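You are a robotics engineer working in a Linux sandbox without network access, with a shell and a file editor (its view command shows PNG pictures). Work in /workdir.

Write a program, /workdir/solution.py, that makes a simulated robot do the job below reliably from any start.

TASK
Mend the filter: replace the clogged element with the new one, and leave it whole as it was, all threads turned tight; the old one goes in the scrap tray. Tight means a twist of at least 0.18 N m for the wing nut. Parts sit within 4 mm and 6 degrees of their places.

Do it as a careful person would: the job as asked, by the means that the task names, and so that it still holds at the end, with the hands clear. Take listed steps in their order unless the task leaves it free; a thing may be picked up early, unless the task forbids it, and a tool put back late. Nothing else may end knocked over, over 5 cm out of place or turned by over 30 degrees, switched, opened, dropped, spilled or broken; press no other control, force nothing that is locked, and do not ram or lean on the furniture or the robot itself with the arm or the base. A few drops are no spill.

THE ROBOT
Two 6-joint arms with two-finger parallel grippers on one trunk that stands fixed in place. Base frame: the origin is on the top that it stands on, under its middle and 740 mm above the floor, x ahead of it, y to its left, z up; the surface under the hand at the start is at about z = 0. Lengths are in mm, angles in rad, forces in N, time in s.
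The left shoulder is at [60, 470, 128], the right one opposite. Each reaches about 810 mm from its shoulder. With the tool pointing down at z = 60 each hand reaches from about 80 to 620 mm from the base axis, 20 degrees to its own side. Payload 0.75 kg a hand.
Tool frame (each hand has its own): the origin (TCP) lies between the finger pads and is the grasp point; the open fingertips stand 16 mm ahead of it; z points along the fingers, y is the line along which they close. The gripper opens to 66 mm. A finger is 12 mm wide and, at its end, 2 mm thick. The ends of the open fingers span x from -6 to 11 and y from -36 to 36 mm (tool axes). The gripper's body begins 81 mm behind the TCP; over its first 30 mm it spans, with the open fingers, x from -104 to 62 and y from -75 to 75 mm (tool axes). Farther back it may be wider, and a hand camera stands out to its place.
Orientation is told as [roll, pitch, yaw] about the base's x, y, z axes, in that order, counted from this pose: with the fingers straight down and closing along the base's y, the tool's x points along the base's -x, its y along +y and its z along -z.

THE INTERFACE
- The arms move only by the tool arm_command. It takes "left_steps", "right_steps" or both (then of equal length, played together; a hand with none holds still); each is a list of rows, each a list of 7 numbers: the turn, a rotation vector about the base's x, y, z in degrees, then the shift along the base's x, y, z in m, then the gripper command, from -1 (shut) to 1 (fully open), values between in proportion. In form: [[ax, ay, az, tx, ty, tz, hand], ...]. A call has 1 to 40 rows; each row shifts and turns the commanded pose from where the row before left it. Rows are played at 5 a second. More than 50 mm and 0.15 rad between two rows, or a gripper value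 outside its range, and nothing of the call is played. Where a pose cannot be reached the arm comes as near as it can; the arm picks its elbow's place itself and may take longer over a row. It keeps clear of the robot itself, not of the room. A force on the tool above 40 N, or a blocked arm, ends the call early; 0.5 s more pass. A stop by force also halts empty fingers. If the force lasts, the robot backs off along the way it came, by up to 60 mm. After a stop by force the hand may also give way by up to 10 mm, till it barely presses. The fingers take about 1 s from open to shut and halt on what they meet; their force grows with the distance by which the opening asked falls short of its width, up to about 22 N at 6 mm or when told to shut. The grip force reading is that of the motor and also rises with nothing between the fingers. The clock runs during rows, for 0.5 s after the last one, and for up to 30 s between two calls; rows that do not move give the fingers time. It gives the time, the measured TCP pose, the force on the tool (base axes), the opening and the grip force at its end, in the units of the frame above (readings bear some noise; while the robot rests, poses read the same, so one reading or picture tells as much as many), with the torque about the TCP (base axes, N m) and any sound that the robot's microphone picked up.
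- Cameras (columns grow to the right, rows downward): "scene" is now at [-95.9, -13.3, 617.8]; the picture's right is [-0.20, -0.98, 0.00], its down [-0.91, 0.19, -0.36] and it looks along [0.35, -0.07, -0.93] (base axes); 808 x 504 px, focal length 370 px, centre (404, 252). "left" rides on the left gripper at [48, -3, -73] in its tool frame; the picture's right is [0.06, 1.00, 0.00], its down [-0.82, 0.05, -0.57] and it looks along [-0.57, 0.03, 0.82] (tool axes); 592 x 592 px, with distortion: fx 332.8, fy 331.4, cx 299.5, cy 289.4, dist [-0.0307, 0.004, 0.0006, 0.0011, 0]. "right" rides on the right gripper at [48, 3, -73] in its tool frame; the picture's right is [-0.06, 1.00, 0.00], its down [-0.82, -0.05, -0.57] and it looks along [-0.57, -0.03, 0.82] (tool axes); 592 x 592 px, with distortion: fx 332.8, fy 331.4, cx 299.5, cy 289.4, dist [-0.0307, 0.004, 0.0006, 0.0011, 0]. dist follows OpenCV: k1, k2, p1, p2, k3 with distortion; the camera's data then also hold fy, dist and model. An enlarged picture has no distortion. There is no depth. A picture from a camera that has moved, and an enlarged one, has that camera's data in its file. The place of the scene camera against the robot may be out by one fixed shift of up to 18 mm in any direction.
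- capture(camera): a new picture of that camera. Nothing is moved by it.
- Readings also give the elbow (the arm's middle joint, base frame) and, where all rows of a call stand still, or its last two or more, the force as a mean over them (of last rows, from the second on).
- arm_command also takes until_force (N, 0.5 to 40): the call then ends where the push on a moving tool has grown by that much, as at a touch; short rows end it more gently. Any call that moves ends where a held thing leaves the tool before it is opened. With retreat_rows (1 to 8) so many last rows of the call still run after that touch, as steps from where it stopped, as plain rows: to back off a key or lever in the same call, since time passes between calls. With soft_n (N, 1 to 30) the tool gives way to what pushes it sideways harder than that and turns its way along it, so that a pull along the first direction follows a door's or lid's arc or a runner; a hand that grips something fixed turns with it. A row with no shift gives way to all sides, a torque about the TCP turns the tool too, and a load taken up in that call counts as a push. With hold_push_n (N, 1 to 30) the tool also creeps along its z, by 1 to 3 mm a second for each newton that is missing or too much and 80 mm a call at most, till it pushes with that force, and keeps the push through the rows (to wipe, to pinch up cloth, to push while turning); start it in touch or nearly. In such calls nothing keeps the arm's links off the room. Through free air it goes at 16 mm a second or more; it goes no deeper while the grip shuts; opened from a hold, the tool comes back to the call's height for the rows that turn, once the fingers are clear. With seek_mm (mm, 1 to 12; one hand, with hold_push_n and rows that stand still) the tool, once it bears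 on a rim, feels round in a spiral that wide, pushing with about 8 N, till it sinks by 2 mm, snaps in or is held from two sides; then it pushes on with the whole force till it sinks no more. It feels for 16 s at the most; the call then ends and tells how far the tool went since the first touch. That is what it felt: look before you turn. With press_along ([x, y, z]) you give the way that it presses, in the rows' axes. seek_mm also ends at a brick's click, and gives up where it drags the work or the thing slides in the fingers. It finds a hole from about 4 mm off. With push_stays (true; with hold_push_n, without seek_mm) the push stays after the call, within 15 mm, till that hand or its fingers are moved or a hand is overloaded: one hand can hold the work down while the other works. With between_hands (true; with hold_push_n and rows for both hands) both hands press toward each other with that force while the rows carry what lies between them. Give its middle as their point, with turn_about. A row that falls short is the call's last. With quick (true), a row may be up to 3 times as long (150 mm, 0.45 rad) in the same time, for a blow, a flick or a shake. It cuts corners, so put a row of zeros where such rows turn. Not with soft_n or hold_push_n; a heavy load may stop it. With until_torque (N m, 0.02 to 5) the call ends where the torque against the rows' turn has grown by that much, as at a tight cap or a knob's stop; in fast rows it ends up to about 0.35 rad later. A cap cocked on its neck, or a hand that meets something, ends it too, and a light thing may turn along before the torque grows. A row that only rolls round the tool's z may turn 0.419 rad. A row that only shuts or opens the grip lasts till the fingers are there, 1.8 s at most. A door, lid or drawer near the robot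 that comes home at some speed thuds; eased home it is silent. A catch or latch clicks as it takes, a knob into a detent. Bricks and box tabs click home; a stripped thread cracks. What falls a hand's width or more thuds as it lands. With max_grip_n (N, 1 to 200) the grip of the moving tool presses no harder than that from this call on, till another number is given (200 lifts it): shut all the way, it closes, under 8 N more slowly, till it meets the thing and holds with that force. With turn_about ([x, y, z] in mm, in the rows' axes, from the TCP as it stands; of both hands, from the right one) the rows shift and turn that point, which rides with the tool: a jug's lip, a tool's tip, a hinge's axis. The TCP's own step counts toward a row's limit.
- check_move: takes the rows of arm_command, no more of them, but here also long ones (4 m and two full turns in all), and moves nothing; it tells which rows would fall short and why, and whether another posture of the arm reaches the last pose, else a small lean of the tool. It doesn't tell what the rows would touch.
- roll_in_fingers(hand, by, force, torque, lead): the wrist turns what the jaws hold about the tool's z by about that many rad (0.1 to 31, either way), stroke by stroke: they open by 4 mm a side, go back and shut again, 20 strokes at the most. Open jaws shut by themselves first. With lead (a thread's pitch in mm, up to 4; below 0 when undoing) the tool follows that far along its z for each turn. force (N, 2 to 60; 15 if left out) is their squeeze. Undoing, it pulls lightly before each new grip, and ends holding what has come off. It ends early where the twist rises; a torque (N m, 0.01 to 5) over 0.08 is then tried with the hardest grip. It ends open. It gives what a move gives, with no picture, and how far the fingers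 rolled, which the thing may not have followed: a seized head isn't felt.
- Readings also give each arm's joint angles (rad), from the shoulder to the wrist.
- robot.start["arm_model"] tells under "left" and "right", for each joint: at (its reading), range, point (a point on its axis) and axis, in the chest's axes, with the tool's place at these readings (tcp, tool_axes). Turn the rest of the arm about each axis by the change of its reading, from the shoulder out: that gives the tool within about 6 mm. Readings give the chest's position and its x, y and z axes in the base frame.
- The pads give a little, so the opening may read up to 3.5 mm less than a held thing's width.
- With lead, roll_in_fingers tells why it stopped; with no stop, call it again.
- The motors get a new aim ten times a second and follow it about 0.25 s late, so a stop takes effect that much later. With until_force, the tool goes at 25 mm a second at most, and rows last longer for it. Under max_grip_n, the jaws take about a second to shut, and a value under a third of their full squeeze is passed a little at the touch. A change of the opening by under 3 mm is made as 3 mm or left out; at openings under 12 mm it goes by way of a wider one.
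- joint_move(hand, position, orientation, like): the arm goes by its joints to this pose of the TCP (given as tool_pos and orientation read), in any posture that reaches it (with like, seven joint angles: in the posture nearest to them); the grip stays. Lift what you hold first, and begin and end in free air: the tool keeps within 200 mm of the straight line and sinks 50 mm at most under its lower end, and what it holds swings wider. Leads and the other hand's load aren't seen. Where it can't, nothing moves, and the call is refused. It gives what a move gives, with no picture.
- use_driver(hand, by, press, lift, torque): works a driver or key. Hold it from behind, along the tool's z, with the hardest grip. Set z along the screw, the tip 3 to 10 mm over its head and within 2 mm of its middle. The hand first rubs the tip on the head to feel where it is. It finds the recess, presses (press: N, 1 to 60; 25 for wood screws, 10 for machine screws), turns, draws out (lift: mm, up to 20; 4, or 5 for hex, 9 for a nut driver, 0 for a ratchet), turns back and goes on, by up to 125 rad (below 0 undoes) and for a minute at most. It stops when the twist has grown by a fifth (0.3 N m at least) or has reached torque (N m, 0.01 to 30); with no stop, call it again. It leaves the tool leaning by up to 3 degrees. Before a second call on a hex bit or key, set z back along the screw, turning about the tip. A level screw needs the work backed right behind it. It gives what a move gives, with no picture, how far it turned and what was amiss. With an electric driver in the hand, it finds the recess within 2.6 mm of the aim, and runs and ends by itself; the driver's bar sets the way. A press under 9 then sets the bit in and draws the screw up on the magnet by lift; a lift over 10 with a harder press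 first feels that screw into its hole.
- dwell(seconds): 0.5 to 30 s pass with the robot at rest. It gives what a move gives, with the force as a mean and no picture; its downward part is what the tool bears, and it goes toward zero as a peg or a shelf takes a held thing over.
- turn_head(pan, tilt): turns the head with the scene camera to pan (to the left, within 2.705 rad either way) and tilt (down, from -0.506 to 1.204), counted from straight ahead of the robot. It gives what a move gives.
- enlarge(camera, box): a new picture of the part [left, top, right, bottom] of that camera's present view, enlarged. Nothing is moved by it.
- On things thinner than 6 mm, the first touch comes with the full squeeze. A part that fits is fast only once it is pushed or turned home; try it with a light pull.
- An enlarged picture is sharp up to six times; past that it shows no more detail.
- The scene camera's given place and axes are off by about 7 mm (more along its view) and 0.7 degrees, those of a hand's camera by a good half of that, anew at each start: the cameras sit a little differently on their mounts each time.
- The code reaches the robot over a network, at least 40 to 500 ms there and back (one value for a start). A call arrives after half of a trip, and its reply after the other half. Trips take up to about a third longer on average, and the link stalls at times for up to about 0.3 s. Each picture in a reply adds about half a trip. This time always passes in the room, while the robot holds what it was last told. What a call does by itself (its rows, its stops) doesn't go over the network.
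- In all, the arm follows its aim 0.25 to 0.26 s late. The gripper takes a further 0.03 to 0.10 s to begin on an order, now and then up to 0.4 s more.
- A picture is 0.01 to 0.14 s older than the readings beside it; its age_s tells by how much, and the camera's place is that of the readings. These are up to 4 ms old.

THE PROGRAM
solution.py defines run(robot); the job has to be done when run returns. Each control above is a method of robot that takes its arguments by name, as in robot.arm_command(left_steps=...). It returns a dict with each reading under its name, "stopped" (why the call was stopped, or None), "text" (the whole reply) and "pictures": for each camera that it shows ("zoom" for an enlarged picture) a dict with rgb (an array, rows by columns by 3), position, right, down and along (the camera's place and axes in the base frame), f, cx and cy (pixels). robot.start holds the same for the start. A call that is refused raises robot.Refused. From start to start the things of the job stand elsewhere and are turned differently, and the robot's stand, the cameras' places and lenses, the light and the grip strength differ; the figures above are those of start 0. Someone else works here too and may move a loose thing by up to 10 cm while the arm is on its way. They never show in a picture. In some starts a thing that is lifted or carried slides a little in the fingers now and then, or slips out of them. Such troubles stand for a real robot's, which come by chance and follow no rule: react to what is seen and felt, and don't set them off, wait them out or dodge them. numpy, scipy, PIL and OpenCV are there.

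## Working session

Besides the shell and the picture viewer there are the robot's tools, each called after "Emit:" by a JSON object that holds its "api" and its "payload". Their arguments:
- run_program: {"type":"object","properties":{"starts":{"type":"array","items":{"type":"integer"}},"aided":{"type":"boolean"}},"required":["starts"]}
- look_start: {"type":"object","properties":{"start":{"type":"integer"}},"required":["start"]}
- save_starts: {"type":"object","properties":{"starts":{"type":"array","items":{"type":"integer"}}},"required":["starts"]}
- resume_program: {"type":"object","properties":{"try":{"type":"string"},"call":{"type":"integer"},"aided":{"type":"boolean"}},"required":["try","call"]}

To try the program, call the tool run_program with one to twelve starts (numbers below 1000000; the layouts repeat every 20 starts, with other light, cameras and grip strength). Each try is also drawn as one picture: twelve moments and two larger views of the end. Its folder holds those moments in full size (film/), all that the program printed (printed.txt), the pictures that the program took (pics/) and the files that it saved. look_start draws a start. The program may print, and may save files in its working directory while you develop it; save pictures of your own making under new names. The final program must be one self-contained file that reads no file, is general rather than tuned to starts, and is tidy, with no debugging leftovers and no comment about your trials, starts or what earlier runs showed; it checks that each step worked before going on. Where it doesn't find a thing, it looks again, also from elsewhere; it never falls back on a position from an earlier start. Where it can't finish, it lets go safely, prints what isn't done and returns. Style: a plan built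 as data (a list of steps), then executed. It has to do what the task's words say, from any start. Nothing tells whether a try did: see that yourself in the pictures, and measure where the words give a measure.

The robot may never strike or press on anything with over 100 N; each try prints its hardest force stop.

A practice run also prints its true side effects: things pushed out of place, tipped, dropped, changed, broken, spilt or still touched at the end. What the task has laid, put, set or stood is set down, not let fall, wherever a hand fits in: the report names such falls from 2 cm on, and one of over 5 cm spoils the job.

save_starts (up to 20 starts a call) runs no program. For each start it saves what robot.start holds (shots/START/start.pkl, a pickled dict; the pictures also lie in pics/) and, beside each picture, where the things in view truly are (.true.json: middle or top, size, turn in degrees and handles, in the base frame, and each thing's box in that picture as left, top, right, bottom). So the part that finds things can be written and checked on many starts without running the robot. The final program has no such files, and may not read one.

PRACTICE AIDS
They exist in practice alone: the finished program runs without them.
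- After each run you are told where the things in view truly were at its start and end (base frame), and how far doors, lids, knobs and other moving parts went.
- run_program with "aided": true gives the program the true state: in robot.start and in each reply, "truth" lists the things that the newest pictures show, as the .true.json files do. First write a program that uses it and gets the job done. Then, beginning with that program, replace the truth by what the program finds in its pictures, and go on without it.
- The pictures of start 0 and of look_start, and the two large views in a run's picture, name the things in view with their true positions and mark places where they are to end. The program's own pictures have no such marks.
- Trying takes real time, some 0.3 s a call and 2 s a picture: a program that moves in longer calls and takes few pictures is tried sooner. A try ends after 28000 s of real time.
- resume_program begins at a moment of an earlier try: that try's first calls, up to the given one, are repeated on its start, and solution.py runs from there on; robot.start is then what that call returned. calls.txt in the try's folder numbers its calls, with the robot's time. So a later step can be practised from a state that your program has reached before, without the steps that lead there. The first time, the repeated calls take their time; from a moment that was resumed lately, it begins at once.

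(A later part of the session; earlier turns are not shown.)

```bash
cd /workdir && cat src/70_job.py src/90_main.py
```

```text
# ---------------------------------------------------------------- the job

HEAD_POSES = ((0.0, 1.0), (-0.55, 1.1), (0.55, 1.1), (-1.5, 1.05), (1.5, 1.05))
FIXTURE_YAWS = np.radians(np.arange(-90, 90, 15))
SHUT = 2.0
THREAD_LENGTH = 8.0
TIGHT = 0.18
FIRM = 2 * TIGHT
MOST_STROKES = 30


class Job:
    def __init__(self, robot):
        self.link = Link(robot)
        self.hands = [Hand(self.link, side) for side in ("right", "left")]
        self.bench = Bench(self.link, self.hands)

    # -------- getting about

    def cross(self, hand, goal):
        """Takes a hand up, over whatever stands between, and down to a pose."""
        hand.resting = False
        stopped = hand.through(self.bench.crossing(hand, goal))
        self.feel_grip(hand)
        if stopped and np.linalg.norm(hand.pose.p - goal.p) > 25:
            raise Trouble("the hand met something on its way")
        hand.make_command_known()

    def rest(self, hand):
        if not hand.resting:
            pose = tool_pose(hand.shoulder * [1, 0.92, 0] + [150, 0, 350] + hand.offset, hand.inwards * np.pi / 4)
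            if self.bench.filter is None:
                hand.jump(hand.posture(pose)[0])
            else:
                self.cross(hand, pose)
            hand.resting = True

    def travel(self, hand, goal):
        for other in self.hands:
            if other is not hand:
                self.rest(other)
        self.cross(hand, goal)

    def let_go(self, hand, opening=FULL_OPENING):
        """Opens the fingers and draws them back, clear of what they held."""
        hand.set_opening(opening)
        hand.held = None
        hand.go(hand.pose.shifted(hand.pose.z * -38), step=10, free=False)
        hand.make_command_known()
        if opening < FULL_OPENING:
            hand.set_opening(FULL_OPENING)

    # -------- looking

    def head_cameras(self):
        """Yields the head's camera from one head pose after another, with the hands out of its sight."""
        self.stand_clear()
        for pan, tilt in HEAD_POSES:
            self.bench.turn_head(pan, tilt)
            yield self.bench.scene_view

    def all_cameras(self):
        """After the head's camera, yields that of each hand from above the filter, looking this way and that."""
        yield from self.head_cameras()
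        centre = self.bench.filter.p
        for hand in sorted(self.hands, key=lambda hand: hand.reach_to(centre)):
            place = hand.shoulder * LEVEL + unit((centre - hand.shoulder) * LEVEL) * min(hand.reach_to(centre) - 60, 420)
            for turn in (0.0, 1.3, 2.6, -1.3, -2.6):
                self.travel(hand, tool_pose(place + UP * 290, hand.bearing(centre) + turn))
                yield hand.view

    def find_fixture(self, shape, colour, yaws, **options):
        """Searches the table for something that is no part of the job's. Returns its pose, or None."""
        rests = [[standing(np.zeros(3), yaw) for yaw in yaws]]
        pose, share = best_of((found for camera in self.head_cameras()
                               for found in self.bench.search_table(camera, shape, colour, rests, **options)), GOOD_SHARE)
        return pose if share > GOOD_SHARE else None

    def find_tray(self):
        found = self.find_fixture(TRAY, "red", FIXTURE_YAWS)
        if found is None:
            raise Trouble("the scrap tray is not to be seen")
        self.bench.tray = standing(found.p * LEVEL, found.yaw)

    def find(self, part):
        """Searches for a part whose place is not known."""
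        if part.place is None:
            pose, share = best_of((found for camera in self.all_cameras()
                                   for found in self.bench.search_part(camera, part)), SURE_SHARE)
            if share < FAIR_SHARE:
                part.misses = []
                raise Trouble(f"the {part.name} is not to be seen")
            self.bench.note(part, pose)

    def pin(self, hand, doubt, part=None):
        """Corrects a hand's pose by how its camera sees the filter's base. Returns the picture."""
        bench = self.bench
        doubt = doubt if hand.knows_filter else 45
        points = np.vstack([bench.filter(all_points(BASE)), bench.filter.p + UP * (STUD_TOP + 10)])
        view = hand.look(np.vstack([points, hand.load(hand.held.envelope)]) if hand.held else points, doubt)
        bodies = bench.with_filter(part, part.pose) if part else [(bench.filter_shape(), bench.filter)]
        found, share = locate(view, bodies + hand.bodies, 0, [bench.filter], doubt, [15, 15, 15, 4, 4, 4], UP * 70)
        if share < FAIR_SHARE:
            hand.knows_filter = False
            raise Trouble("the filter is not seen from the hand")
        hand.correct(bench.filter @ found.inv)
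        for other in self.hands:
            if not other.knows_filter:
                other.offset = hand.offset.copy()
        hand.knows_filter = True
        return view.taken_from(hand.pose @ hand.lens)

    def sight(self, hand, part, doubt):
        """Looks where a part is, which is within doubt mm of where it was."""
        bench, in_filter = self.bench, part.place == "filter"
        if in_filter:
            view = self.pin(hand, doubt, part)
            starts = [standing(part.pose.p, yaw) for yaw in part.yaws]
            found, share = locate(view, bench.with_filter(part, part.pose) + hand.bodies, 1, starts, 3,
                                  [0.7, 0.7, 4, 1, 1, 15], part.middle)
        else:
            view = hand.look(part.pose(part.envelope), doubt + 6)
            bodies, own = bench.among_others(view, part.loose_shape, part.pose)
            finds = (locate(view, bodies + hand.bodies, own, group, doubt, [15, 15, 8, 3, 3, 15], part.middle)
                     for group in [[part.pose]] + (part.rests(part.underside(part.pose)) if doubt > 10 else []))
            found, share = best_of(((pose, bench.credit(part, view, pose, share)) for pose, share in finds), SURE_SHARE)
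        if share < (0.35 if in_filter else FAIR_SHARE):
            part.misses.append(part.pose(part.middle))
            part.forget()
            raise Trouble(f"the {part.name} is not where it was")
        bench.note(part, found)
        if not in_filter:
            hand.offset = hand.offset + UP * (part.grip_point(part.pose) - part.grip_point(found))[2]

    def feel_grip(self, hand):
        """Makes sure that the fingers still hold their part."""
        part = hand.held
        if part and hand.opening < SHUT:
            hand.held, part.retakes = None, 4
            part.forget()
            raise Trouble(f"the {part.name} has slipped out of the fingers")

    def check_grip(self, hand, view=None):
        self.feel_grip(hand)
        hand.see_load(view or hand.look(hand.load(hand.held.envelope), 10))

    def is_bare(self, hand, spot):
        ring = spot + lathe(*[(radius, 0) for radius in np.arange(5, hand.held.radius + 20, 6)], sides=24)
        view = hand.look(np.vstack([ring, hand.load(hand.held.envelope)]), 8)
        self.check_grip(hand, view)
        pixels = view.project(ring)
        pixels = pixels[view.shows(pixels)]
        pixels = pixels[~covered(view, hand.bodies, 15)[tuple(pixels.astype(int).T[::-1])]]
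        return len(pixels) < 10 or np.mean(shade(view.sample(pixels[None]), "green") > 0.2) > 0.9

    # -------- taking

    def approach(self, part, grip):
        """Brings the open fingers down around a part."""
        if grip is None:
            self.bench.failed_grips.clear()
            part.forget()
            raise Trouble(f"the {part.name} is out of reach")
        hand, planned, point = grip.hand, part.pose, part.grip_point(part.pose)
        top = planned(all_points(part.shape))[:, 2].max() - grip.pose.p[2]
        above = (STUD_TOP - grip.pose.p[2] if part.place == "filter" else top) + (55 if hand.knows_filter else 70)
        back = grip.pose.z * LEVEL * (-1.5 if grip.pose.R[2, 0] < 0 else 0)
        self.bench.failed_grips.append(grip)
        self.travel(hand, grip.pose.shifted((UP + back) * above))
        hand.find_lens()
        for rise, doubt, near in ((top + 26, 30, (2.0, 4.0)), (0, 10, (1.0, 1.5)), (0, 6, (1.0, 1.5))):
            self.sight(hand, part, doubt)
            shift, alike = part.grip_point(part.pose) - point, planned.z @ part.pose.z
            turn = wrap(part.pose.yaw - planned.yaw, np.pi) if part.winged or abs(planned.z[2]) < 0.9 else 0.0
            if part.place != "filter" and (np.linalg.norm(shift) > 30 or abs(turn) > 0.5
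                                           or (abs(alike) if part.two_ended else alike) < 0.85):
                raise Trouble(f"the {part.name} lies otherwise than thought")
            if rise == 0 and hand.opening > grip.opening + 3:
                hand.set_opening(grip.opening)
            hand.settle(grip.pose.turned(rot(UP * turn), point).shifted(shift + UP * rise), *near, step=10)
        self.bench.failed_grips.clear()
        return hand

    def pinch(self, hand, part):
        hand.set_opening(0)
        if hand.opening < SHUT or not part.fallen and abs(hand.opening - part.width) > 4:
            raise Trouble(f"the fingers did not shut on the {part.name}")

    def lift(self, hand, part, gripped_at, last_lean):
        rise = STUD_TOP + 12 - part.pose.p[2] if part.place == "filter" else 30
        hand.hold(part, gripped_at, last_lean)
        hand.go(gripped_at.shifted(UP * rise), step=7, free=False)
        self.check_grip(hand)

    def take(self, part, grip):
        hand = self.approach(part, grip)
        if part.fallen and part.small:
            hand.go(hand.pose.shifted(-UP * 4), step=2, free=False)
        self.pinch(hand, part)
        self.lift(hand, part, hand.pose, grip.last_lean)
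        return hand

    def pick_up(self, part):
        """Takes a part so that it can go to its goal; if need be, first stands it up or passes it on by the table."""
        for _ in range(6):
            grip = self.bench.way_on(part, part.pose)
            if grip and not part.fallen:
                return self.take(part, grip)
            self.set_aside(self.take(part, grip or self.bench.any_grip(part)))
        raise Trouble(f"the {part.name} cannot be brought to its place")

    # -------- putting

    def hover_over_goal(self, hand, height):
        """Carries the held part to so many mm above its goal."""
        part = hand.held
        best = self.bench.handiest(hand, part, part.tool_poses(self.bench.goal_of(part), hand.lean))
        if best is None:
            raise Trouble(f"there is no room to put the {part.name} down")
        self.travel(hand, best[1].shifted(UP * height))

    def set_down(self, hand, spot):
        part, pose = hand.held, hand.laying(spot, hand.pose.yaw)
        hand.settle(pose.shifted(UP * 14), 4, 4, step=15)
        touched = hand.touch_down(pose.shifted(-UP * 14))
        self.feel_grip(hand)
        if not touched or hand.pose.p[2] > pose.p[2] + 12:
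            raise Trouble(f"the {part.name} did not come down on its place")
        self.bench.note(part, hand.load)
        self.let_go(hand)
        if hand.lean in ALL_LEANS:
            self.sight(hand, part, 12)

    def set_aside(self, hand):
        """Puts the held part on a bare spot of the table, if possible one from which it can go on."""
        for _ in range(4):
            landing = self.bench.landing(hand, onward=True) or self.bench.landing(hand, onward=False)
            if landing is None:
                break
            spot, pose = landing
            self.bench.bad_spots.append(spot)
            self.travel(hand, pose.shifted(UP * 80))
            if self.is_bare(hand, spot):
                self.set_down(hand, spot)
                self.bench.bad_spots.pop()
                return
        raise Trouble(f"there is no free place for the {hand.held.name}")

    def line_up(self, hand, height):
        """Holds the part upright on the stud's axis, with its foot at a height."""
        place = self.bench.filter.p + UP * height
        for _ in range(5):
            self.check_grip(hand, self.pin(hand, 12))
            load = hand.load
            if apart(load(UP * hand.held.hollow), place) < 0.6 and abs(load.p[2] - height) < 2.5 and load.tilt < 1.5:
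                return
            hand.settle(hand.holding_at(place), 0.5, 2.0, step=8)

    def slide_on(self, hand):
        """Lowers the held part over the stud until it stands on its seat, or the nut on its thread."""
        part = hand.held
        seat = self.bench.seat_of(part).p + UP * THREAD_LENGTH * part.winged
        self.hover_over_goal(hand, STUD_TOP + 20 - part.seat)
        for height in sorted({STUD_TOP + 6, STUD_TOP + 6 - part.hollow}, reverse=True):
            self.line_up(hand, height)
        for _ in range(3):
            hand.ease_to(hand.holding_at(seat - UP * 4))
            self.feel_grip(hand)
            if hand.load.p[2] < seat[2] + 3:
                return self.bench.note(part, standing(seat, hand.load.yaw))
            hand.send([], still=3, hold_push_n=8, seek_mm=3, press_along=[0, 0, -1])
        raise Trouble(f"the {part.name} does not go down over the stud")

    # -------- turning the nut

    def reach_for_nut(self, nut):
        return self.approach(nut, self.bench.route(nut, nut.pose, None, [0]))

    def grip_hub(self, hand, nut, way):
        """Rolls the open fingers to where a half turn that way begins, and shuts them between the wings."""
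        middle = -way * hand.roll_sign * np.pi / 2
        for _ in range(3):
            self.sight(hand, nut, 6)
            square = wrap(nut.pose.yaw + np.pi / 2 - hand.pose.yaw, np.pi) * hand.roll_sign + hand.joints[5]
            by = (middle + wrap(square - middle + 0.15 * np.sign(middle), np.pi) - 0.15 * np.sign(middle)
                  - hand.joints[5]) * hand.roll_sign
            if abs(by) < 0.3:
                break
            hand.roll(by)
        hand.settle(tool_pose(nut.grip_point(nut.pose), hand.pose.yaw + by), 1.2, 1.5, step=6)
        self.pinch(hand, nut)
        hand.relax()

    def roll_back(self, hand, way):
        hand.set_opening(FULL_OPENING)
        hand.make_command_known()
        hand.roll(-way * np.pi)

    def twist_home(self, hand, friction):
        """Turns the gripped nut on in small steps until it is firm; tells whether it is."""
        for _ in range(24):
            if hand.twist - friction > FIRM or -hand.joints[5] * hand.roll_sign > ROLL_LIMIT - 0.03:
                break
            hand.turn_on(-0.05)
        return hand.twist - friction > FIRM

    # -------- the steps of the plan

    def ready_cameras(self):
        for hand in self.hands:
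            self.rest(hand)
            for _ in range(3):
                hand.find_lens()
                if hand.lens_share > SURE_SHARE:
                    break
                hand.roll(hand.inwards * 0.7)

    def survey(self):
        bench, cover = self.bench, self.bench.parts["cover"]
        self.stand_clear()
        bench.filter = bench.leaflet = None
        for part in bench.parts.values():
            part.forget()
        cover_on = placed(cover.shape, standing(UP * cover.seat))
        found = self.find_fixture(BASE + cover_on, "blue", FIXTURE_YAWS, marked=cover_on)
        if found is None:
            raise Trouble("the filter is not to be seen")
        bench.scene_shift = bench.scene_shift - UP * found.p[2]
        bench.filter = standing(found.p * LEVEL, found.yaw)
        for name in ("clogged element", "spring", "cover", "wing nut"):
            bench.note(bench.parts[name], bench.seat_of(bench.parts[name]))
        bench.overview = next(self.head_cameras())()
        bench.leaflet = self.find_fixture(LEAFLET, "paper", np.radians(np.arange(-40, 41, 10)), beyond=found.p[0])
        self.find_tray()
        self.find(bench.parts["new element"])

    def unscrew(self, nut):
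        """Turns the nut until it rises no more and follows a light pull, then puts it aside."""
        self.find(nut)
        if nut.place != "filter":
            return
        hand, heights = self.reach_for_nut(nut), []
        for _ in range(MOST_STROKES):
            self.grip_hub(hand, nut, 1)
            heights.append(nut.pose.p[2] - nut.seat)
            if len(heights) > 3 and heights[-1] > 0.7 * THREAD_LENGTH and heights[-1] - heights[-4] < 0.9:
                gripped_at = hand.pose
                if hand.ease_to(gripped_at.shifted(UP * 11)):
                    self.lift(hand, nut, gripped_at, 0)
                    return self.set_aside(hand)
                hand.relax()
            hand.roll(np.pi)
            self.roll_back(hand, 1)
        raise Trouble("the wing nut does not come free")

    def take_off(self, part):
        self.find(part)
        if part.place == "filter":
            self.set_aside(self.take(part, self.bench.any_grip(part)))

    def scrap(self, part):
        bench = self.bench
        self.find_tray()
        self.find(part)
        part.retakes -= 1
        if part.place == "tray" and (part.retakes < 0 or not bench.any_grip(part)):
            return
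        hand = self.pick_up(part)
        self.hover_over_goal(hand, 80)
        view = hand.look(bench.tray(all_points(TRAY)), 80)
        self.check_grip(hand, view)
        found, share = locate(view, [(TRAY, bench.tray)] + hand.bodies, 0, [bench.tray], 80, [20, 20, 8, 2, 2, 15], UP * 30)
        if share < 0.4:
            raise Trouble("the scrap tray is not where it was")
        bench.tray = standing(found.p * LEVEL, found.yaw)
        hand.settle(hand.holding_at(bench.tray.p + UP * 60), 4, 8)
        self.set_down(hand, bench.goal_of(part).p)
        if part.place != "tray":
            raise Trouble(f"the {part.name} is not in the scrap tray")

    def fit(self, part):
        self.find(part)
        if part.place != "filter":
            hand = self.pick_up(part)
            self.slide_on(hand)
            self.let_go(hand)
            self.sight(hand, part, 8)
        if not part.seated and not part.winged:
            self.take_off(part)
            raise Trouble(f"the {part.name} was not down on its seat")

    def tighten(self, nut):
        self.fit(nut)
        hand, free_twists = self.reach_for_nut(nut), [0.15]
        for _ in range(MOST_STROKES):
            self.grip_hub(hand, nut, -1)
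            if not hand.roll(-np.pi, rate=0.15, until_torque=TIGHT):
                free_twists.append(hand.twist)
            elif self.twist_home(hand, np.median(free_twists)) and abs(hand.opening - nut.width) < 6:
                break
            self.roll_back(hand, -1)
        else:
            raise Trouble("the wing nut does not get tight")
        self.let_go(hand)
        self.sight(hand, nut, 8)
        if not nut.seated:
            raise Trouble("the wing nut is stuck above its seat")

    def stand_clear(self):
        for hand in self.hands:
            self.rest(hand)

    # -------- when something has gone wrong

    def make_safe(self):
        """Puts what is held on the table, and opens the fingers."""
        for hand in self.hands:
            if hand.held:
                self.set_aside(hand)
            elif hand.opening < FULL_OPENING - 2:
                self.let_go(hand, hand.opening + 12)

    def let_go_where_it_is(self):
        """Lowers what is still held onto whatever is under it."""
        for hand in self.hands:
            if hand.held:
                hand.touch_down(hand.pose.shifted(-UP * (hand.held.underside(hand.load)[2] + 10)))
                self.let_go(hand)


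# ---------------------------------------------------------------- the plan

ATTEMPTS = 10
PLAN = [
    ("get the hands' cameras ready", Job.ready_cameras, []),
    ("look over the bench", Job.survey, []),
    ("unscrew the wing nut", Job.unscrew, ["wing nut"]),
    ("take the cover off", Job.take_off, ["cover"]),
    ("take the spring off", Job.take_off, ["spring"]),
    ("put the clogged element in the scrap tray", Job.scrap, ["clogged element"]),
    ("fit the new element", Job.fit, ["new element"]),
    ("put the spring back", Job.fit, ["spring"]),
    ("put the cover back", Job.fit, ["cover"]),
    ("put the wing nut on", Job.fit, ["wing nut"]),
    ("tighten the wing nut", Job.tighten, ["wing nut"]),
    ("take the hands clear", Job.stand_clear, []),
]


def carry_out(job, action, names, first=Job.make_safe):
    """Tries a step until it has worked; tells whether it has."""
    for _ in range(ATTEMPTS):
        try:
            first(job)
            action(job, *(job.bench.parts[name] for name in names))
            return True
        except Trouble as trouble:
            print(f"  {trouble}")
    return False


def run(robot):
    job = Job(robot)
    for number, (title, action, names) in enumerate(PLAN):
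        print(title)
        if not carry_out(job, action, names):
            print("Not done: " + "; ".join(title for title, _, _ in PLAN[number:]))
            if not carry_out(job, Job.stand_clear, []):
                carry_out(job, Job.stand_clear, [], first=Job.let_go_where_it_is)
            return
    print("Done: the filter is mended.")
```

```bash
cd /workdir && cat tools/tr.sh; ls runs | tail -15; cat runs/022_start24/printed.txt | head -40; W=200 sh tools/tr.sh 022_start24 20 260 | head -150
```

```text
#!/bin/sh
# tr.sh run from to [grep -v pattern]
awk -v a=$2 -v b=$3 '{ if (match($0,/\[[0-9]+\]/)) n=substr($0,RSTART+1,RLENGTH-2)+0; if (n>=a && n<=b) print }' /workdir/runs/$1/trace.txt | grep -v "${4:-zzzz}" | sed -e 's/ sag \[.*//' -e 's/ (0\.[0-9]s)//' -e 's/  */ /g' -e "s/the force on the tool changed by as much as was asked; the commanded pose now lies on the row's line, as far along as the tool got/UF/" -e 's/stopped in //' | cut -c1-${W:-210}
021_start6
021_start7
021_start8
022_start10
022_start13
022_start14
022_start16
022_start19
022_start2
022_start24
022_start25
022_start3
022_start31
022_start6
022_start7
[226]   the wing nut does not come free
[266] ! DROP wing nut from [233.4 -45.7 174.2]
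[268]   the wing nut has slipped out of the fingers
[307] ! DROP spring from [120.2  80.5 182.4]
[309]   the spring has slipped out of the fingers
[349] ! DROP new element from [159.5  16.5 138.1]
[351]   the new element has slipped out of the fingers
[527]   the wing nut did not come down on its place
[531]   the wing nut did not come down on its place
[535]   the wing nut did not come down on its place
[539]   the wing nut did not come down on its place
[543]   the wing nut did not come down on its place
[547]   the wing nut did not come down on its place
[551]   the wing nut did not come down on its place
[555]   the wing nut did not come down on its place
[559]   the wing nut did not come down on its place
[563]   the wing nut did not come down on its place
[563] Not done: put the wing nut on; tighten the wing nut; take the hands clear
[567]   the wing nut did not come down on its place
[570]   the hand met something on its way
[571]   the wing nut has slipped out of the fingers
[576] END calls 576 sim 916.3 real 778 cpu 47
 [22] 20s settle miss [ 1.4 0.5 -2.7] l at [243.4 13.2 159.2] yaw -90 J6 -0.41 o 65.9 F [ 0.7 -1.6 2. ] M [0.08, -0.03, 0.06] off [-0.5 18.2 -5.9]
 [23] 20s pin share 0.83 moved [ 0.1 -0.5 -0.1] at [242.1 12.1 -0.1] tilt [-0. 0.1] yaw 1 
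 [23] 20s sight wing nut share 0.64 moved [0. 0.3 0.5] at [241.9 13. 143.8] tilt [0.6 0.2] yaw -0 TRUE[23] [250.0, 0.0] z[144.0, 168.0] yaw-90.0 tilt0
 [24] 22s settle miss [0.5 0. 0.1] l at [242.6 12.8 162.5] yaw -91 J6 -0.40 o 65.9 F [ 0.1 -0.4 -2.9] M [-0.02, 0.02, -0.08] off [-0.5 18.6 -5.8]
 [25] 22s pin share 0.79 moved [0. 0.3 0.1] at [242.1 13.1 0.1] tilt [-0. -0.] yaw 0 
 [25] 22s sight wing nut share 0.61 moved [0.1 0.3 0.1] at [242. 13. 144.] tilt [0.4 0.4] yaw -0 TRUE[25] [250.0, 0.0] z[144.0, 168.0] yaw-90.0 tilt0
 [25] 22s settle miss [ 0.5 -0.2 -0.1] l at [242.6 12.5 162.4] yaw -90 J6 -0.40 o 65.9 F [ 0.1 -0.4 -2.9] M [-0.02, 0.02, -0.08] off [-0.5 18.3 -5.9]
 [26] 24s opening l at [242.3 12.2 163.5] yaw -90 J6 -0.40 o 16.6 F [ 2.4 -1.5 0.1] M [-0.06, 0.04, -0.08] off [-0.5 18.3 -5.9]
 [28] 27s roll 3.1 False l at [242.3 12.7 163.9] yaw 90 J6 2.74 o 16.6 F [-1.3 3.2 0.9] M [0.01, -0.09, -0.09] off [-0.5 18.3 -5.9]
 [29] 28s opening l at [242. 13. 165.7] yaw 90 J6 2.74 o 65.3 F [-3. 6.6 -1.7] M [-0.01, -0.05, -0.09] off [-0.5 18.3 -5.9]
 [30] 31s roll -3.1 False l at [242.4 12.2 165.3] yaw -90 J6 -0.40 o 65.3 F [-2. 5.2 -1.9] M [-0.04, -0.04, 0.08] off [-0.5 18.3 -5.9]
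 [31] 31s pin share 0.82 moved [-0. 0.1 -0.1] at [242. 12.9 -0.1] tilt [-0. -0.] yaw 0 
 [31] 31s sight wing nut share 0.63 moved [0. 0.4 0.8] at [242. 13. 144.8] tilt [0.4 0.4] yaw -1 TRUE[31] [250.0, 0.0] z[145.0, 168.0] yaw90.0 tilt0
 [32] 32s settle miss [ 0.4 -0.4 0.7] l at [242.4 12.3 164. ] yaw -91 J6 -0.41 o 65.3 F [ 1.7 -4.2 2.2] M [-0.04, 0.02, 0.04] off [-0.5 18.2 -5.8]
 [33] 34s opening l at [242.4 12.7 162.7] yaw -91 J6 -0.41 o 16.6 F [ 3. -5.8 3.5] M [0.08, 0.0, 0.03] off [-0.5 18.2 -5.8]
 [35] 37s roll 3.1 False l at [242.2 12.1 163.3] yaw 89 J6 2.72 o 16.6 F [-1. 1.7 -2.8] M [-0.1, -0.05, -0.08] off [-0.5 18.2 -5.8]
 [36] 39s opening l at [242.2 12.2 163.3] yaw 89 J6 2.73 o 65.9 F [ 1.9 -4.1 0.3] M [0.0, -0.04, -0.11] off [-0.5 18.2 -5.8]
 [37] 41s roll -3.1 False l at [242. 12.4 163.4] yaw -91 J6 -0.41 o 65.9 F [-0.3 -1.9 1.4] M [0.1, 0.02, 0.06] off [-0.5 18.2 -5.8]
 [38] 41s pin share 0.79 moved [-0. -0.2 0. ] at [242.1 12.5 0. ] tilt [-0.1 0. ] yaw 0 
 [38] 41s sight wing nut share 0.59 moved [0. 0.1 0.2] at [242. 12.8 145. ] tilt [0.5 0.3] yaw 178 TRUE[38] [250.0, 0.0] z[145.0, 169.0] yaw-91.0 tilt0
 [38] 41s settle miss [ 0.1 -0.1 -0.1] l at [242.2 12.6 163.4] yaw -91 J6 -0.41 o 65.9 F [-0.3 -1.9 1.4] M [0.1, 0.02, 0.06] off [-0.3 18.4 -5.8]
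 [39] 44s opening l at [242.3 13. 163.4] yaw -91 J6 -0.42 o 16.6 F [-0.8 1.6 -0.2] M [-0.04, -0.02, 0.0] off [-0.3 18.4 -5.8]
 [41] 47s roll 3.1 False l at [242.3 11.9 163.9] yaw 89 J6 2.73 o 16.6 F [-1.2 0.8 -0.3] M [-0.08, -0.05, -0.07] off [-0.3 18.4 -5.8]
 [42] 48s opening l at [241.7 13.8 163.9] yaw 89 J6 2.73 o 65.9 F [-2.9 4.5 -3.5] M [-0.04, -0.07, 0.04] off [-0.3 18.4 -5.8]
 [43] 51s roll -3.1 False l at [242.5 12.8 163.5] yaw -91 J6 -0.41 o 65.9 F [-0.2 -1.4 -0.3] M [-0.04, -0.04, 0.09] off [-0.3 18.4 -5.8]
 [44] 51s pin share 0.80 moved [ 0.2 0. -0.2] at [242.1 12.7 -0.2] tilt [0.1 0. ] yaw 0 
 [44] 51s sight wing nut share 0.63 moved [ 0. -0.1 0.2] at [242. 12.5 145.2] tilt [0.6 0.6] yaw 178 TRUE[44] [250.0, 0.0] z[146.0, 169.0] yaw89.0 tilt0
 [44] 51s settle miss [ 0.1 -0. -0.1] l at [242.2 12.7 163.6] yaw -91 J6 -0.41 o 65.9 F [-0.2 -1.4 -0.3] M [-0.04, -0.04, 0.09] off [-0.6 18.3 -5.7]
 [45] 53s opening l at [242.1 13.3 163.7] yaw -91 J6 -0.41 o 16.6 F [-0.8 3.6 -0.3] M [-0.08, -0.05, 0.04] off [-0.6 18.3 -5.7]
 [47] 56s roll 3.1 False l at [242.1 11.3 164.1] yaw 89 J6 2.73 o 16.6 F [ 1.5 -4.9 -1. ] M [0.08, -0.01, -0.1] off [-0.6 18.3 -5.7]
 [48] 58s opening l at [241.4 13. 164. ] yaw 89 J6 2.74 o 65.9 F [ 0.6 -1.5 1.3] M [0.07, -0.06, -0.05] off [-0.6 18.3 -5.7]
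 [49] 60s roll -3.1 False l at [242.5 12.3 163.9] yaw -91 J6 -0.40 o 65.9 F [ 1.6 -6.2 2. ] M [0.01, 0.04, 0.04] off [-0.6 18.3 -5.7]
 [50] 60s pin share 0.79 moved [0. 0.3 0.1] at [242.1 13. 0.1] tilt [-0. -0.] yaw 0 
 [50] 60s sight wing nut share 0.59 moved [ 0.1 -1. -0.5] at [242. 11.8 144.7] tilt [ 0.7 -0.2] yaw 178 TRUE[50] [250.0, 0.0] z[147.0, 170.0] yaw-91.0 tilt0
 [50] 60s settle miss [ 0.5 -0.6 0.6] l at [242.5 12.1 163.8] yaw -91 J6 -0.40 o 65.9 F [ 1.6 -6.2 2. ] M [0.01, 0.04, 0.04] off [-0.6 18.1 -5.8]
 [51] 62s opening l at [242.3 13.4 163.6] yaw -91 J6 -0.41 o 16.6 F [-2.4 3.4 -0.3] M [-0.04, -0.09, 0.06] off [-0.6 18.1 -5.8]
 [53] 65s roll 3.1 False l at [242.1 11.2 164.3] yaw 89 J6 2.73 o 16.6 F [ 0.3 -3.2 -0.4] M [0.02, 0.03, -0.12] off [-0.6 18.1 -5.8]
 [54] 67s opening l at [241.5 13.1 164. ] yaw 89 J6 2.73 o 65.9 F [-0.6 2.4 0.2] M [-0.06, 0.0, -0.1] off [-0.6 18.1 -5.8]
 [55] 69s roll -3.1 False l at [242.3 13.2 164.2] yaw -91 J6 -0.41 o 65.9 F [-0.2 0. -1.1] M [0.0, 0.0, 0.05] off [-0.6 18.1 -5.8]
 [56] 69s pin share 0.82 moved [ 0. -0.2 0.1] at [242. 12.5 0.1] tilt [0.1 0. ] yaw 0 
 [56] 69s sight wing nut share 0.63 moved [ 0.1 -1. 0.6] at [242. 11.8 145.3] tilt [ 0.7 -0.1] yaw 178 TRUE[56] [250.0, 0.0] z[147.0, 171.0] yaw89.0 tilt0
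 [56] 69s settle miss [0.2 0.6 0.3] l at [242.2 13.3 164.1] yaw -91 J6 -0.41 o 65.9 F [-0.2 0. -1.1] M [0.0, 0.0, 0.05] off [-0.7 18.2 -5.9]
 [57] 72s opening l at [242.2 14.3 164. ] yaw -91 J6 -0.41 o 16.6 F [-2.1 3.4 -0.6] M [-0.06, -0.12, 0.06] off [-0.7 18.2 -5.9]
 [59] 75s roll 3.1 False l at [241.9 10.5 164.7] yaw 89 J6 2.73 o 16.6 F [-0.2 -1.8 0.2] M [-0.14, -0.02, -0.09] off [-0.7 18.2 -5.9]
 [60] 76s opening l at [241.5 12.9 164.2] yaw 89 J6 2.73 o 65.9 F [ 2.6 -6.8 2.3] M [0.05, -0.01, -0.1] off [-0.7 18.2 -5.9]
 [61] 79s roll -3.1 False l at [241.7 13.8 164.2] yaw -91 J6 -0.41 o 65.9 F [ 0.2 -2.1 0.6] M [0.05, 0.06, 0.08] off [-0.7 18.2 -5.9]
 [62] 79s pin share 0.85 moved [-0.2 0.1 0. ] at [242. 12.8 0. ] tilt [-0.1 -0. ] yaw 0 
 [62] 79s sight wing nut share 0.64 moved [ 0.1 -1.1 0.5] at [242. 11.7 145.8] tilt [ 0.9 -0.2] yaw 178 TRUE[62] [250.0, 0.0] z[148.0, 171.0] yaw-92.0 tilt0
 [62] 79s settle miss [-0.1 1. -0.1] l at [242. 13.8 164.2] yaw -91 J6 -0.41 o 65.9 F [ 0.2 -2.1 0.6] M [0.05, 0.06, 0.08] off [-0.4 18.2 -5.9]
 [63] 81s opening l at [242.5 13.8 164.2] yaw -91 J6 -0.41 o 16.6 F [ 1.5 -1. -0.7] M [0.04, -0.04, 0.06] off [-0.4 18.2 -5.9]
 [65] 84s roll 3.1 False l at [242.3 10.8 164.5] yaw 89 J6 2.72 o 16.6 F [ 0.2 -0.7 -0.4] M [-0.08, 0.03, -0.09] off [-0.4 18.2 -5.9]
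 [66] 86s opening l at [241.3 13.4 164.8] yaw 89 J6 2.74 o 65.9 F [-0.8 3.2 -2.3] M [-0.04, 0.01, -0.05] off [-0.4 18.2 -5.9]
 [67] 88s roll -3.1 False l at [242.4 12.6 164.6] yaw -91 J6 -0.41 o 65.9 F [ 1.3 -4.1 0.9] M [0.05, 0.07, 0.04] off [-0.4 18.2 -5.9]
 [68] 88s pin share 0.82 moved [-0.1 -0.1 -0.3] at [241.8 12.7 -0.3] tilt [ 0.1 -0. ] yaw 0 
 [68] 88s sight wing nut share 0.64 moved [ 0.2 -1. 0.7] at [242.1 11.8 146.5] tilt [ 0.7 -0.2] yaw -2 TRUE[68] [250.0, 0.0] z[148.0, 172.0] yaw88.0 tilt0
 [69] 90s settle miss [ 0.3 0.2 -1.3] l at [242.4 12.9 163.8] yaw -92 J6 -0.43 o 65.9 F [ 3.8 -10.9 2.1] M [0.01, 0.03, 0.06] off [-0.5 18.4 -5.6]
 [70] 91s opening l at [242.4 13.2 163.8] yaw -92 J6 -0.43 o 16.6 F [ 2.9 -9.2 0.6] M [0.01, 0.09, 0.0] off [-0.5 18.4 -5.6]
 [72] 94s roll 3.1 False l at [242. 11.9 164.2] yaw 88 J6 2.71 o 16.6 F [ 2.2 -5. 1.3] M [0.16, 0.03, -0.13] off [-0.5 18.4 -5.6]
 [73] 96s opening l at [241.7 13.2 164.2] yaw 88 J6 2.71 o 65.9 F [-0.9 3.6 -1.2] M [-0.05, -0.07, -0.09] off [-0.5 18.4 -5.6]
 [74] 98s roll -3.1 False l at [242.7 12.9 164.4] yaw -92 J6 -0.43 o 65.9 F [-0.7 0.4 -1.1] M [-0.01, -0.05, 0.06] off [-0.5 18.4 -5.6]
 [75] 98s pin share 0.83 moved [ 0.1 -0.2 -0. ] at [242.3 12.3 -0. ] tilt [-0.1 0.2] yaw 0 
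 [75] 98s sight wing nut share 0.63 moved [ 0.1 -1.1 0.5] at [241.9 11.7 147. ] tilt [ 0.9 -0.4] yaw -3 TRUE[75] [250.0, 0.0] z[149.0, 173.0] yaw-92.0 tilt0
 [75] 98s settle miss [ 0.6 0.1 -1.2] l at [242.6 12.8 164.4] yaw -92 J6 -0.43 o 65.9 F [-0.7 0.4 -1.1] M [-0.01, -0.05, 0.06] off [-0.6 18.3 -5.6]
 [76] 100s opening l at [242. 13.4 164.5] yaw -92 J6 -0.43 o 16.6 F [-1.2 3.5 -0.2] M [-0.06, -0.05, 0.09] off [-0.6 18.3 -5.6]
 [78] 104s roll 3.1 False l at [242.2 11.3 164.9] yaw 87 J6 2.70 o 16.6 F [ 1.3 -4.4 -0.6] M [0.11, 0.07, -0.1] off [-0.6 18.3 -5.6]
 [79] 105s opening l at [241.4 12.6 165. ] yaw 88 J6 2.71 o 65.9 F [ 1. -2.2 0.2] M [0.07, -0.02, -0.04] off [-0.6 18.3 -5.6]
 [80] 108s roll -3.1 False l at [242.2 12.4 164.5] yaw -92 J6 -0.43 o 65.9 F [ 1.7 -4.4 0.9] M [-0.02, -0.04, 0.07] off [-0.6 18.3 -5.6]
 [81] 108s pin share 0.80 moved [ 0.1 0.2 -0.1] at [242.3 13.1 -0.1] tilt [-0.1 -0.1] yaw 0 
 [81] 108s sight wing nut share 0.62 moved [ 0.2 -1.1 0.5] at [242. 11.6 147.6] tilt [ 0.8 -0.2] yaw 177 TRUE[81] [250.0, 0.0] z[150.0, 173.0] yaw87.0 tilt0
 [82] 109s settle miss [-0.3 -0.3 -0.3] l at [241.7 12.5 165.8] yaw -93 J6 -0.44 o 65.9 F [ 1.9 -4.8 0.1] M [-0.03, -0.04, 0.04] off [-0.6 18.3 -5.6]
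 [83] 111s opening l at [242.1 13.3 167.3] yaw -93 J6 -0.45 o 16.6 F [ 1.2 -4.1 0. ] M [0.0, 0.06, -0.01] off [-0.6 18.3 -5.6]
 [85] 114s roll 3.1 False l at [242.2 11.8 167.5] yaw 87 J6 2.69 o 16.6 F [ 2.2 -4.4 -0.2] M [0.09, 0.12, -0.08] off [-0.6 18.3 -5.6]
 [86] 116s opening l at [242.1 11.9 166.7] yaw 87 J6 2.70 o 65.9 F [ 2.1 -5.9 0.9] M [-0.04, -0.06, -0.04] off [-0.6 18.3 -5.6]
 [87] 118s roll -3.1 False l at [241.4 13.2 166.8] yaw -93 J6 -0.45 o 65.9 F [-0.5 1.1 -1.4] M [-0.08, -0.02, 0.06] off [-0.6 18.3 -5.6]
 [88] 118s pin share 0.83 moved [ 0.1 -0.4 0.1] at [242.2 12.2 0.1] tilt [0. 0.1] yaw 0 
 [88] 118s sight wing nut share 0.61 moved [ 0.1 -1.4 0.3] at [241.9 11.4 147.9] tilt [ 1. -0.5] yaw -4 TRUE[88] [250.0, 0.0] z[150.0, 174.0] yaw-93.0 tilt0
 [88] 118s settle miss [-0.8 0.6 0.3] l at [241.3 13.3 166.7] yaw -93 J6 -0.45 o 65.9 F [-0.5 1.1 -1.4] M [-0.08, -0.02, 0.06] off [-0.7 18.4 -5.7]
 [89] 120s opening l at [242.2 13. 166.5] yaw -93 J6 -0.45 o 16.6 F [ 0.9 -1.3 0.7] M [0.04, -0.03, 0.0] off [-0.7 18.4 -5.7]
 [91] 123s roll 3.1 False l at [242.1 12.8 166.9] yaw 87 J6 2.69 o 16.6 F [-1.9 2.7 0. ] M [-0.07, 0.03, -0.1] off [-0.7 18.4 -5.7]
 [92] 125s opening l at [241.8 13.5 167. ] yaw 87 J6 2.69 o 65.3 F [-0.1 -0.1 -0.9] M [-0.06, -0.06, -0.05] off [-0.7 18.4 -5.7]
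 [93] 128s roll -3.1 False l at [242.7 11.8 166.9] yaw -93 J6 -0.45 o 65.3 F [ 2.2 -7.1 2.5] M [0.07, 0.02, 0.07] off [-0.7 18.4 -5.7]
 [94] 128s pin share 0.78 moved [-0.1 0.5 0.3] at [241.9 13.5 0.3] tilt [ 0. -0.2] yaw 0 
 [94] 128s sight wing nut share 0.63 moved [ 0. -1.4 0.5] at [241.9 11.3 148.4] tilt [ 1. -0.] yaw 176 TRUE[94] [250.0, 0.0] z[151.0, 174.0] yaw87.0 tilt0
 [95] 129s settle miss [0.2 0.3 0.1] l at [242.3 13. 167. ] yaw -94 J6 -0.47 o 65.3 F [-3. 7.1 -2.1] M [0.06, 0.01, 0.04] off [-0.6 18.3 -6. ]
 [96] 130s opening l at [242. 12. 167.2] yaw -94 J6 -0.47 o 16.6 F [-1.2 0.5 1. ] M [0.05, 0.02, 0.03] off [-0.6 18.3 -6. ]
 [98] 134s roll 3.1 False l at [242.5 13. 167.6] yaw 85 J6 2.67 o 16.6 F [ 0.7 -1. 2.4] M [0.2, -0.02, -0.09] off [-0.6 18.3 -6. ]
 [99] 135s opening l at [242.4 11.8 167.8] yaw 86 J6 2.68 o 65.9 F [ 1. -3.5 1.3] M [0.04, -0.03, -0.09] off [-0.6 18.3 -6. ]
 [100] 138s roll -3.1 False l at [242.9 12.1 167.7] yaw -94 J6 -0.47 o 65.9 F [ 0.5 -1.3 0.8] M [0.02, 0.0, 0.05] off [-0.6 18.3 -6. ]
 [101] 138s pin share 0.79 moved [-0.1 0.2 -0.2] at [242. 12.9 -0.2] tilt [-0. 0.] yaw 0 
 [101] 138s sight wing nut share 0.66 moved [ 0.1 -1.6 0.3] at [241.9 11.1 148.7] tilt [1.2 0.1] yaw 175 TRUE[101] [250.0, 0.0] z[152.0, 175.0] yaw-94.0 tilt0
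 [102] 139s settle miss [ 0.7 -0.4 0.2] l at [242.8 12.3 167.5] yaw -95 J6 -0.48 o 65.9 F [ 4.1 -9.7 1.6] M [-0.05, 0.01, 0.08] off [-0.5 18.1 -5.8]
 [103] 141s opening l at [242.1 13.5 166.4] yaw -95 J6 -0.49 o 16.6 F [ 3.6 -7.7 -0.5] M [0.0, 0.03, 0.08] off [-0.5 18.1 -5.8]
 [105] 144s roll 3.1 False l at [241.9 11.4 167.2] yaw 85 J6 2.66 o 16.6 F [ 0.4 -2.9 -0.1] M [-0.04, 0.03, -0.06] off [-0.5 18.1 -5.8]
 [106] 146s opening l at [241.5 12.6 166.8] yaw 85 J6 2.66 o 65.9 F [ 2.1 -5. 1.2] M [-0.08, 0.0, 0.02] off [-0.5 18.1 -5.8]
 [107] 148s roll -3.1 False l at [241.7 13.9 165.8] yaw -95 J6 -0.48 o 65.9 F [-1. 1.2 -1. ] M [-0.03, -0.01, 0.08] off [-0.5 18.1 -5.8]
 [108] 148s pin share 0.83 moved [ 0. -0.3 0.1] at [242. 12.3 0.1] tilt [0.1 0.1] yaw 0 
 [108] 148s sight wing nut share 0.60 moved [-0. -1.5 0.3] at [241.8 11.3 149.1] tilt [ 0.9 -0.3] yaw 175 TRUE[108] [250.0, 0.0] z[152.0, 175.0] yaw85.0 tilt0
 [111] 152s settle miss [-0.1 -0.2 -0.7] l at [241.9 12.5 166.9] yaw -95 J6 -0.48 o 65.9 F [-0.3 -2.1 -2.7] M [-0.02, 0.02, 0.04] off [-0.7 18.1 -5.9]
 [112] 154s opening l at [241.8 12.4 168.8] yaw -95 J6 -0.48 o 16.6 F [ 0.8 -1.1 -0.2] M [0.01, -0.04, 0.04] off [-0.7 18.1 -5.9]
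 [114] 157s roll 3.1 False l at [242.2 12.3 169. ] yaw 85 J6 2.66 o 16.6 F [ 2.5 -5.6 2. ] M [0.1, 0.03, -0.05] off [-0.7 18.1 -5.9]
 [115] 158s opening l at [241.9 13.1 169.9] yaw 85 J6 2.66 o 65.9 F [-2.5 6.2 -2.2] M [-0.08, -0.07, 0.01] off [-0.7 18.1 -5.9]
 [116] 161s roll -3.1 False l at [242.1 12.3 170.4] yaw -95 J6 -0.48 o 65.9 F [ 0.6 -1.2 -0.1] M [0.05, -0.05, 0.01] off [-0.7 18.1 -5.9]
 [117] 161s pin share 0.80 moved [-0.2 0.1 0.1] at [241.9 12.8 0.1] tilt [-0. -0.] yaw 0 
 [117] 161s sight wing nut share 0.63 moved [ 0.1 -1.4 0.1] at [241.9 11.4 149.2] tilt [ 1. -0.4] yaw -5 TRUE[117] [250.0, 0.0] z[152.0, 175.0] yaw-94.0 tilt0
 [118] 162s settle miss [ 0.9 -0.7 0.4] l at [242.9 12. 168.1] yaw -95 J6 -0.49 o 65.9 F [ 1.2 -0.4 1.3] M [0.05, 0.11, 0.05] off [-0.5 18.1 -6. ]
 [119] 164s opening l at [242.6 12.2 166.4] yaw -95 J6 -0.49 o 16.6 F [-0.1 2.5 2.5] M [-0.04, -0.02, 0.1] off [-0.5 18.1 -6. ]
 [121] 167s roll 3.1 False l at [242.2 11.8 166.9] yaw 85 J6 2.65 o 16.6 F [-1.9 3.2 -1.9] M [-0.03, -0.05, -0.03] off [-0.5 18.1 -6. ]
 [122] 169s opening l at [242.2 12. 167. ] yaw 85 J6 2.66 o 65.9 F [-1.8 1.3 -1. ] M [-0.05, -0.04, -0.09] off [-0.5 18.1 -6. ]
 [123] 171s roll -3.1 False l at [242.5 11.9 168.1] yaw -95 J6 -0.49 o 65.9 F [-2. 2.7 -0.5] M [-0.05, -0.04, 0.09] off [-0.5 18.1 -6. ]
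 [124] 171s pin share 0.80 moved [ 0.1 -0. -0.1] at [242.2 12.8 -0.1] tilt [-0.1 -0. ] yaw 0 
 [124] 171s sight wing nut share 0.66 moved [-0.2 -1.2 0.2] at [241.6 11.6 149.4] tilt [ 1.1 -0.4] yaw 175 TRUE[124] [250.0, 0.0] z[152.0, 175.0] yaw85.0 tilt0
 [124] 171s settle miss [ 0.5 -0.7 0.3] l at [242.5 12. 168.1] yaw -95 J6 -0.49 o 65.9 F [-2. 2.7 -0.5] M [-0.05, -0.04, 0.09] off [-0.5 18.2 -6. ]
 [125] 173s opening l at [242.3 11.3 168.2] yaw -95 J6 -0.49 o 16.6 F [ 2.6 -4.8 2.8] M [0.13, 0.02, 0.02] off [-0.5 18.2 -6. ]
 [127] 176s roll 3.1 False l at [242.4 12.8 168.3] yaw 85 J6 2.65 o 16.6 F [-2.3 6.1 -2.2] M [0.05, -0.04, -0.04] off [-0.5 18.2 -6. ]
 [128] 178s opening l at [243. 10.8 168.6] yaw 85 J6 2.65 o 65.3 F [ 2.1 -4.7 1. ] M [0.08, 0.09, 0.01] off [-0.5 18.2 -6. ]
 [129] 180s roll -3.1 False l at [242.8 11.2 169.3] yaw -96 J6 -0.49 o 65.3 F [-0.5 0.6 -0.4] M [0.02, -0.04, 0.09] off [-0.5 18.2 -6. ]
 [130] 180s pin share 0.80 moved [-0. -0.1 -0. ] at [242. 12.7 -0. ] tilt [ 0. -0.1] yaw 0 
 [130] 180s sight wing nut share 0.68 moved [-0.1 -1.5 -0.1] at [241.7 11.4 149.3] tilt [ 1.3 -0.5] yaw -5 TRUE[130] [250.0, 0.0] z[152.0, 175.0] yaw-95.0 tilt0
 [131] 182s settle miss [0.1 1. 1.4] l at [242.1 13.7 169.2] yaw -96 J6 -0.49 o 65.3 F [-0.2 -0.2 0.1] M [-0.07, 0.02, -0.05] off [-0.5 18.4 -6. ]
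 [132] 184s opening l at [242.1 13.6 168. ] yaw -95 J6 -0.49 o 16.6 F [ 1.1 -2.7 1.4] M [0.04, 0.0, -0.08] off [-0.5 18.4 -6. ]
 [134] 187s roll 3.1 False l at [241.9 12.5 170. ] yaw 85 J6 2.65 o 16.6 F [-1.5 3.9 -2.5] M [-0.12, 0.01, -0.05] off [-0.5 18.4 -6. ]
 [135] 189s opening l at [242. 12.4 170.1] yaw 85 J6 2.66 o 65.9 F [-0.3 1. 0.3] M [0.02, -0.01, 0.05] off [-0.5 18.4 -6. ]
 [136] 191s roll -3.1 False l at [242.3 12.1 169.9] yaw -96 J6 -0.49 o 65.9 F [ 1.2 -3.5 2.6] M [0.06, -0.04, 0.06] off [-0.5 18.4 -6. ]
 [137] 191s pin share 0.81 moved [ 0.3 0.2 -0.1] at [242.4 12.9 -0.1] tilt [-0. 0.] yaw 0 
 [137] 191s sight wing nut share 0.66 moved [ 0.4 -1.1 0. ] at [242.3 11.7 149.3] tilt [ 1. -0.3] yaw -5 TRUE[137] [250.0, 0.0] z[152.0, 175.0] yaw86.0 tilt0
 [138] 192s settle miss [ 0.2 -0.8 0.7] l at [242.3 11.9 168.5] yaw -95 J6 -0.48 o 65.9 F [ 2.1 -4.5 2.4] M [0.03, 0.05, -0.07] off [-0.7 18.1 -5.9]
 [139] 194s opening l at [242.2 12.3 168.3] yaw -94 J6 -0.47 o 16.6 F [ 0.7 -2. 1.7] M [-0.06, 0.01, 0.0] off [-0.7 18.1 -5.9]
 [141] 198s roll 3.1 False l at [242.3 12.2 168.5] yaw 85 J6 2.67 o 16.6 F [-0.7 1.5 0.5] M [0.05, 0.05, -0.07] off [-0.7 18.1 -5.9]
 [142] 199s opening l at [242.2 12.4 168.7] yaw 86 J6 2.67 o 65.3 F [-1.2 1.9 -2.3] M [-0.04, -0.05, 0.06] off [-0.7 18.1 -5.9]
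 [143] 202s roll -3.1 False l at [242.9 11.2 169. ] yaw -95 J6 -0.48 o 65.3 F [ 1.9 -5.2 1.5] M [0.03, 0.05, 0.07] off [-0.7 18.1 -5.9]
 [144] 202s pin share 0.79 moved [-0.2 -0.1 -0. ] at [241.9 12.7 -0. ] tilt [-0. -0.1] yaw 0 
 [144] 202s sight wing nut share 0.65 moved [ 0. -1.3 0.2] at [241.9 11.5 149.5] tilt [ 1. -0.5] yaw 175 TRUE[144] [250.0, 0.0] z[152.0, 175.0] yaw-94.0 tilt0
 [147] 205s settle miss [-0.4 -0.1 -1. ] l at [241.6 12.7 167. ] yaw -95 J6 -0.48 o 65.3 F [ 3.2 -8.2 1.5] M [-0.1, -0.01, -0.01] off [-0.5 18.4 -5.8]
 [148] 207s opening l at [241.8 13.2 167.3] yaw -95 J6 -0.48 o 16.6 F [ 2.2 -6. -0.8] M [-0.01, 0.03, 0.05] off [-0.5 18.4 -5.8]
 [150] 210s roll 3.1 False l at [241.9 12.2 167.7] yaw 85 J6 2.66 o 16.6 F [-1.3 2. -1.1] M [-0.03, -0.07, -0.08] off [-0.5 18.4 -5.8]
 [151] 212s opening l at [241.8 12.2 166.7] yaw 85 J6 2.66 o 65.9 F [ 0.2 0.8 -1.5] M [-0.04, -0.04, 0.01] off [-0.5 18.4 -5.8]
 [152] 214s roll -3.1 False l at [242.2 13.5 167.1] yaw -95 J6 -0.48 o 65.9 F [ 0.6 0.1 -1.8] M [0.1, 0.02, 0.03] off [-0.5 18.4 -5.8]
 [153] 214s pin share 0.82 moved [-0.1 0.1 -0.3] at [241.9 12.7 -0.3] tilt [0.1 0.1] yaw 0 
 [153] 214s sight wing nut share 0.63 moved [-0.3 -1.2 -0.2] at [241.5 11.6 149.3] tilt [ 1. -0.4] yaw 175 TRUE[153] [250.0, 0.0] z[152.0, 175.0] yaw85.0 tilt0 (1.0s)
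 [153] 214s settle miss [ 0.1 0.5 -0.4] l at [242.2 13.2 167.4] yaw -95 J6 -0.48 o 65.9 F [ 0.6 0.1 -1.8] M [0.1, 0.02, 0.03] off [-0.5 18.1 -5.5]
 [154] 217s opening l at [242.5 13.5 169.6] yaw -95 J6 -0.48 o 16.6 F [-2.6 7.2 -0.6] M [-0.01, -0.05, -0.03] off [-0.5 18.1 -5.5]
 [156] 220s roll 3.1 False l at [242.2 11.1 170.6] yaw 84 J6 2.65 o 16.6 F [ 1.6 -6. 1.1] M [0.02, 0.04, -0.05] off [-0.5 18.1 -5.5]
 [157] 222s opening l at [242.1 11.3 170.6] yaw 85 J6 2.66 o 65.9 F [ 2.4 -6.7 1.3] M [0.01, -0.08, -0.04] off [-0.5 18.1 -5.5]
 [158] 224s roll -3.1 False l at [242.5 13.3 170.6] yaw -96 J6 -0.49 o 65.9 F [ 0.3 -0.2 -0.4] M [0.07, -0.04, 0.09] off [-0.5 18.1 -5.5]
 [159] 224s pin share 0.84 moved [0.1 0. 0.1] at [242.2 12.7 0.1] tilt [-0. 0.] yaw 0 
 [159] 224s sight wing nut share 0.67 moved [ 0.3 -1.4 0. ] at [242.2 11.5 149.3] tilt [ 0.8 -0.5] yaw -6 TRUE[159] [250.0, 0.0] z[152.0, 175.0] yaw-95.0 tilt0 (1.1s)
 [160] 225s settle miss [ 0.6 -0.8 1.1] l at [242.6 11.9 169. ] yaw -96 J6 -0.50 o 65.9 F [ 4. -10.2 1.8] M [0.05, -0.01, 0.05] off [-0.6 18.1 -5.6]
 [161] 227s opening l at [242.4 11.7 169.1] yaw -96 J6 -0.50 o 16.6 F [ 3.2 -7.5 0.6] M [0.03, 0.05, 0.07] off [-0.6 18.1 -5.6]
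 [163] 230s roll 3.1 False l at [242.3 12.4 169.3] yaw 84 J6 2.64 o 16.6 F [ 2.6 -5.1 5. ] M [0.23, 0.11, -0.07] off [-0.6 18.1 -5.6]
 [164] 232s opening l at [241.7 12.1 169.4] yaw 84 J6 2.64 o 65.9 F [-2.2 3.9 -3.1] M [-0.04, -0.02, 0.02] off [-0.6 18.1 -5.6]
```

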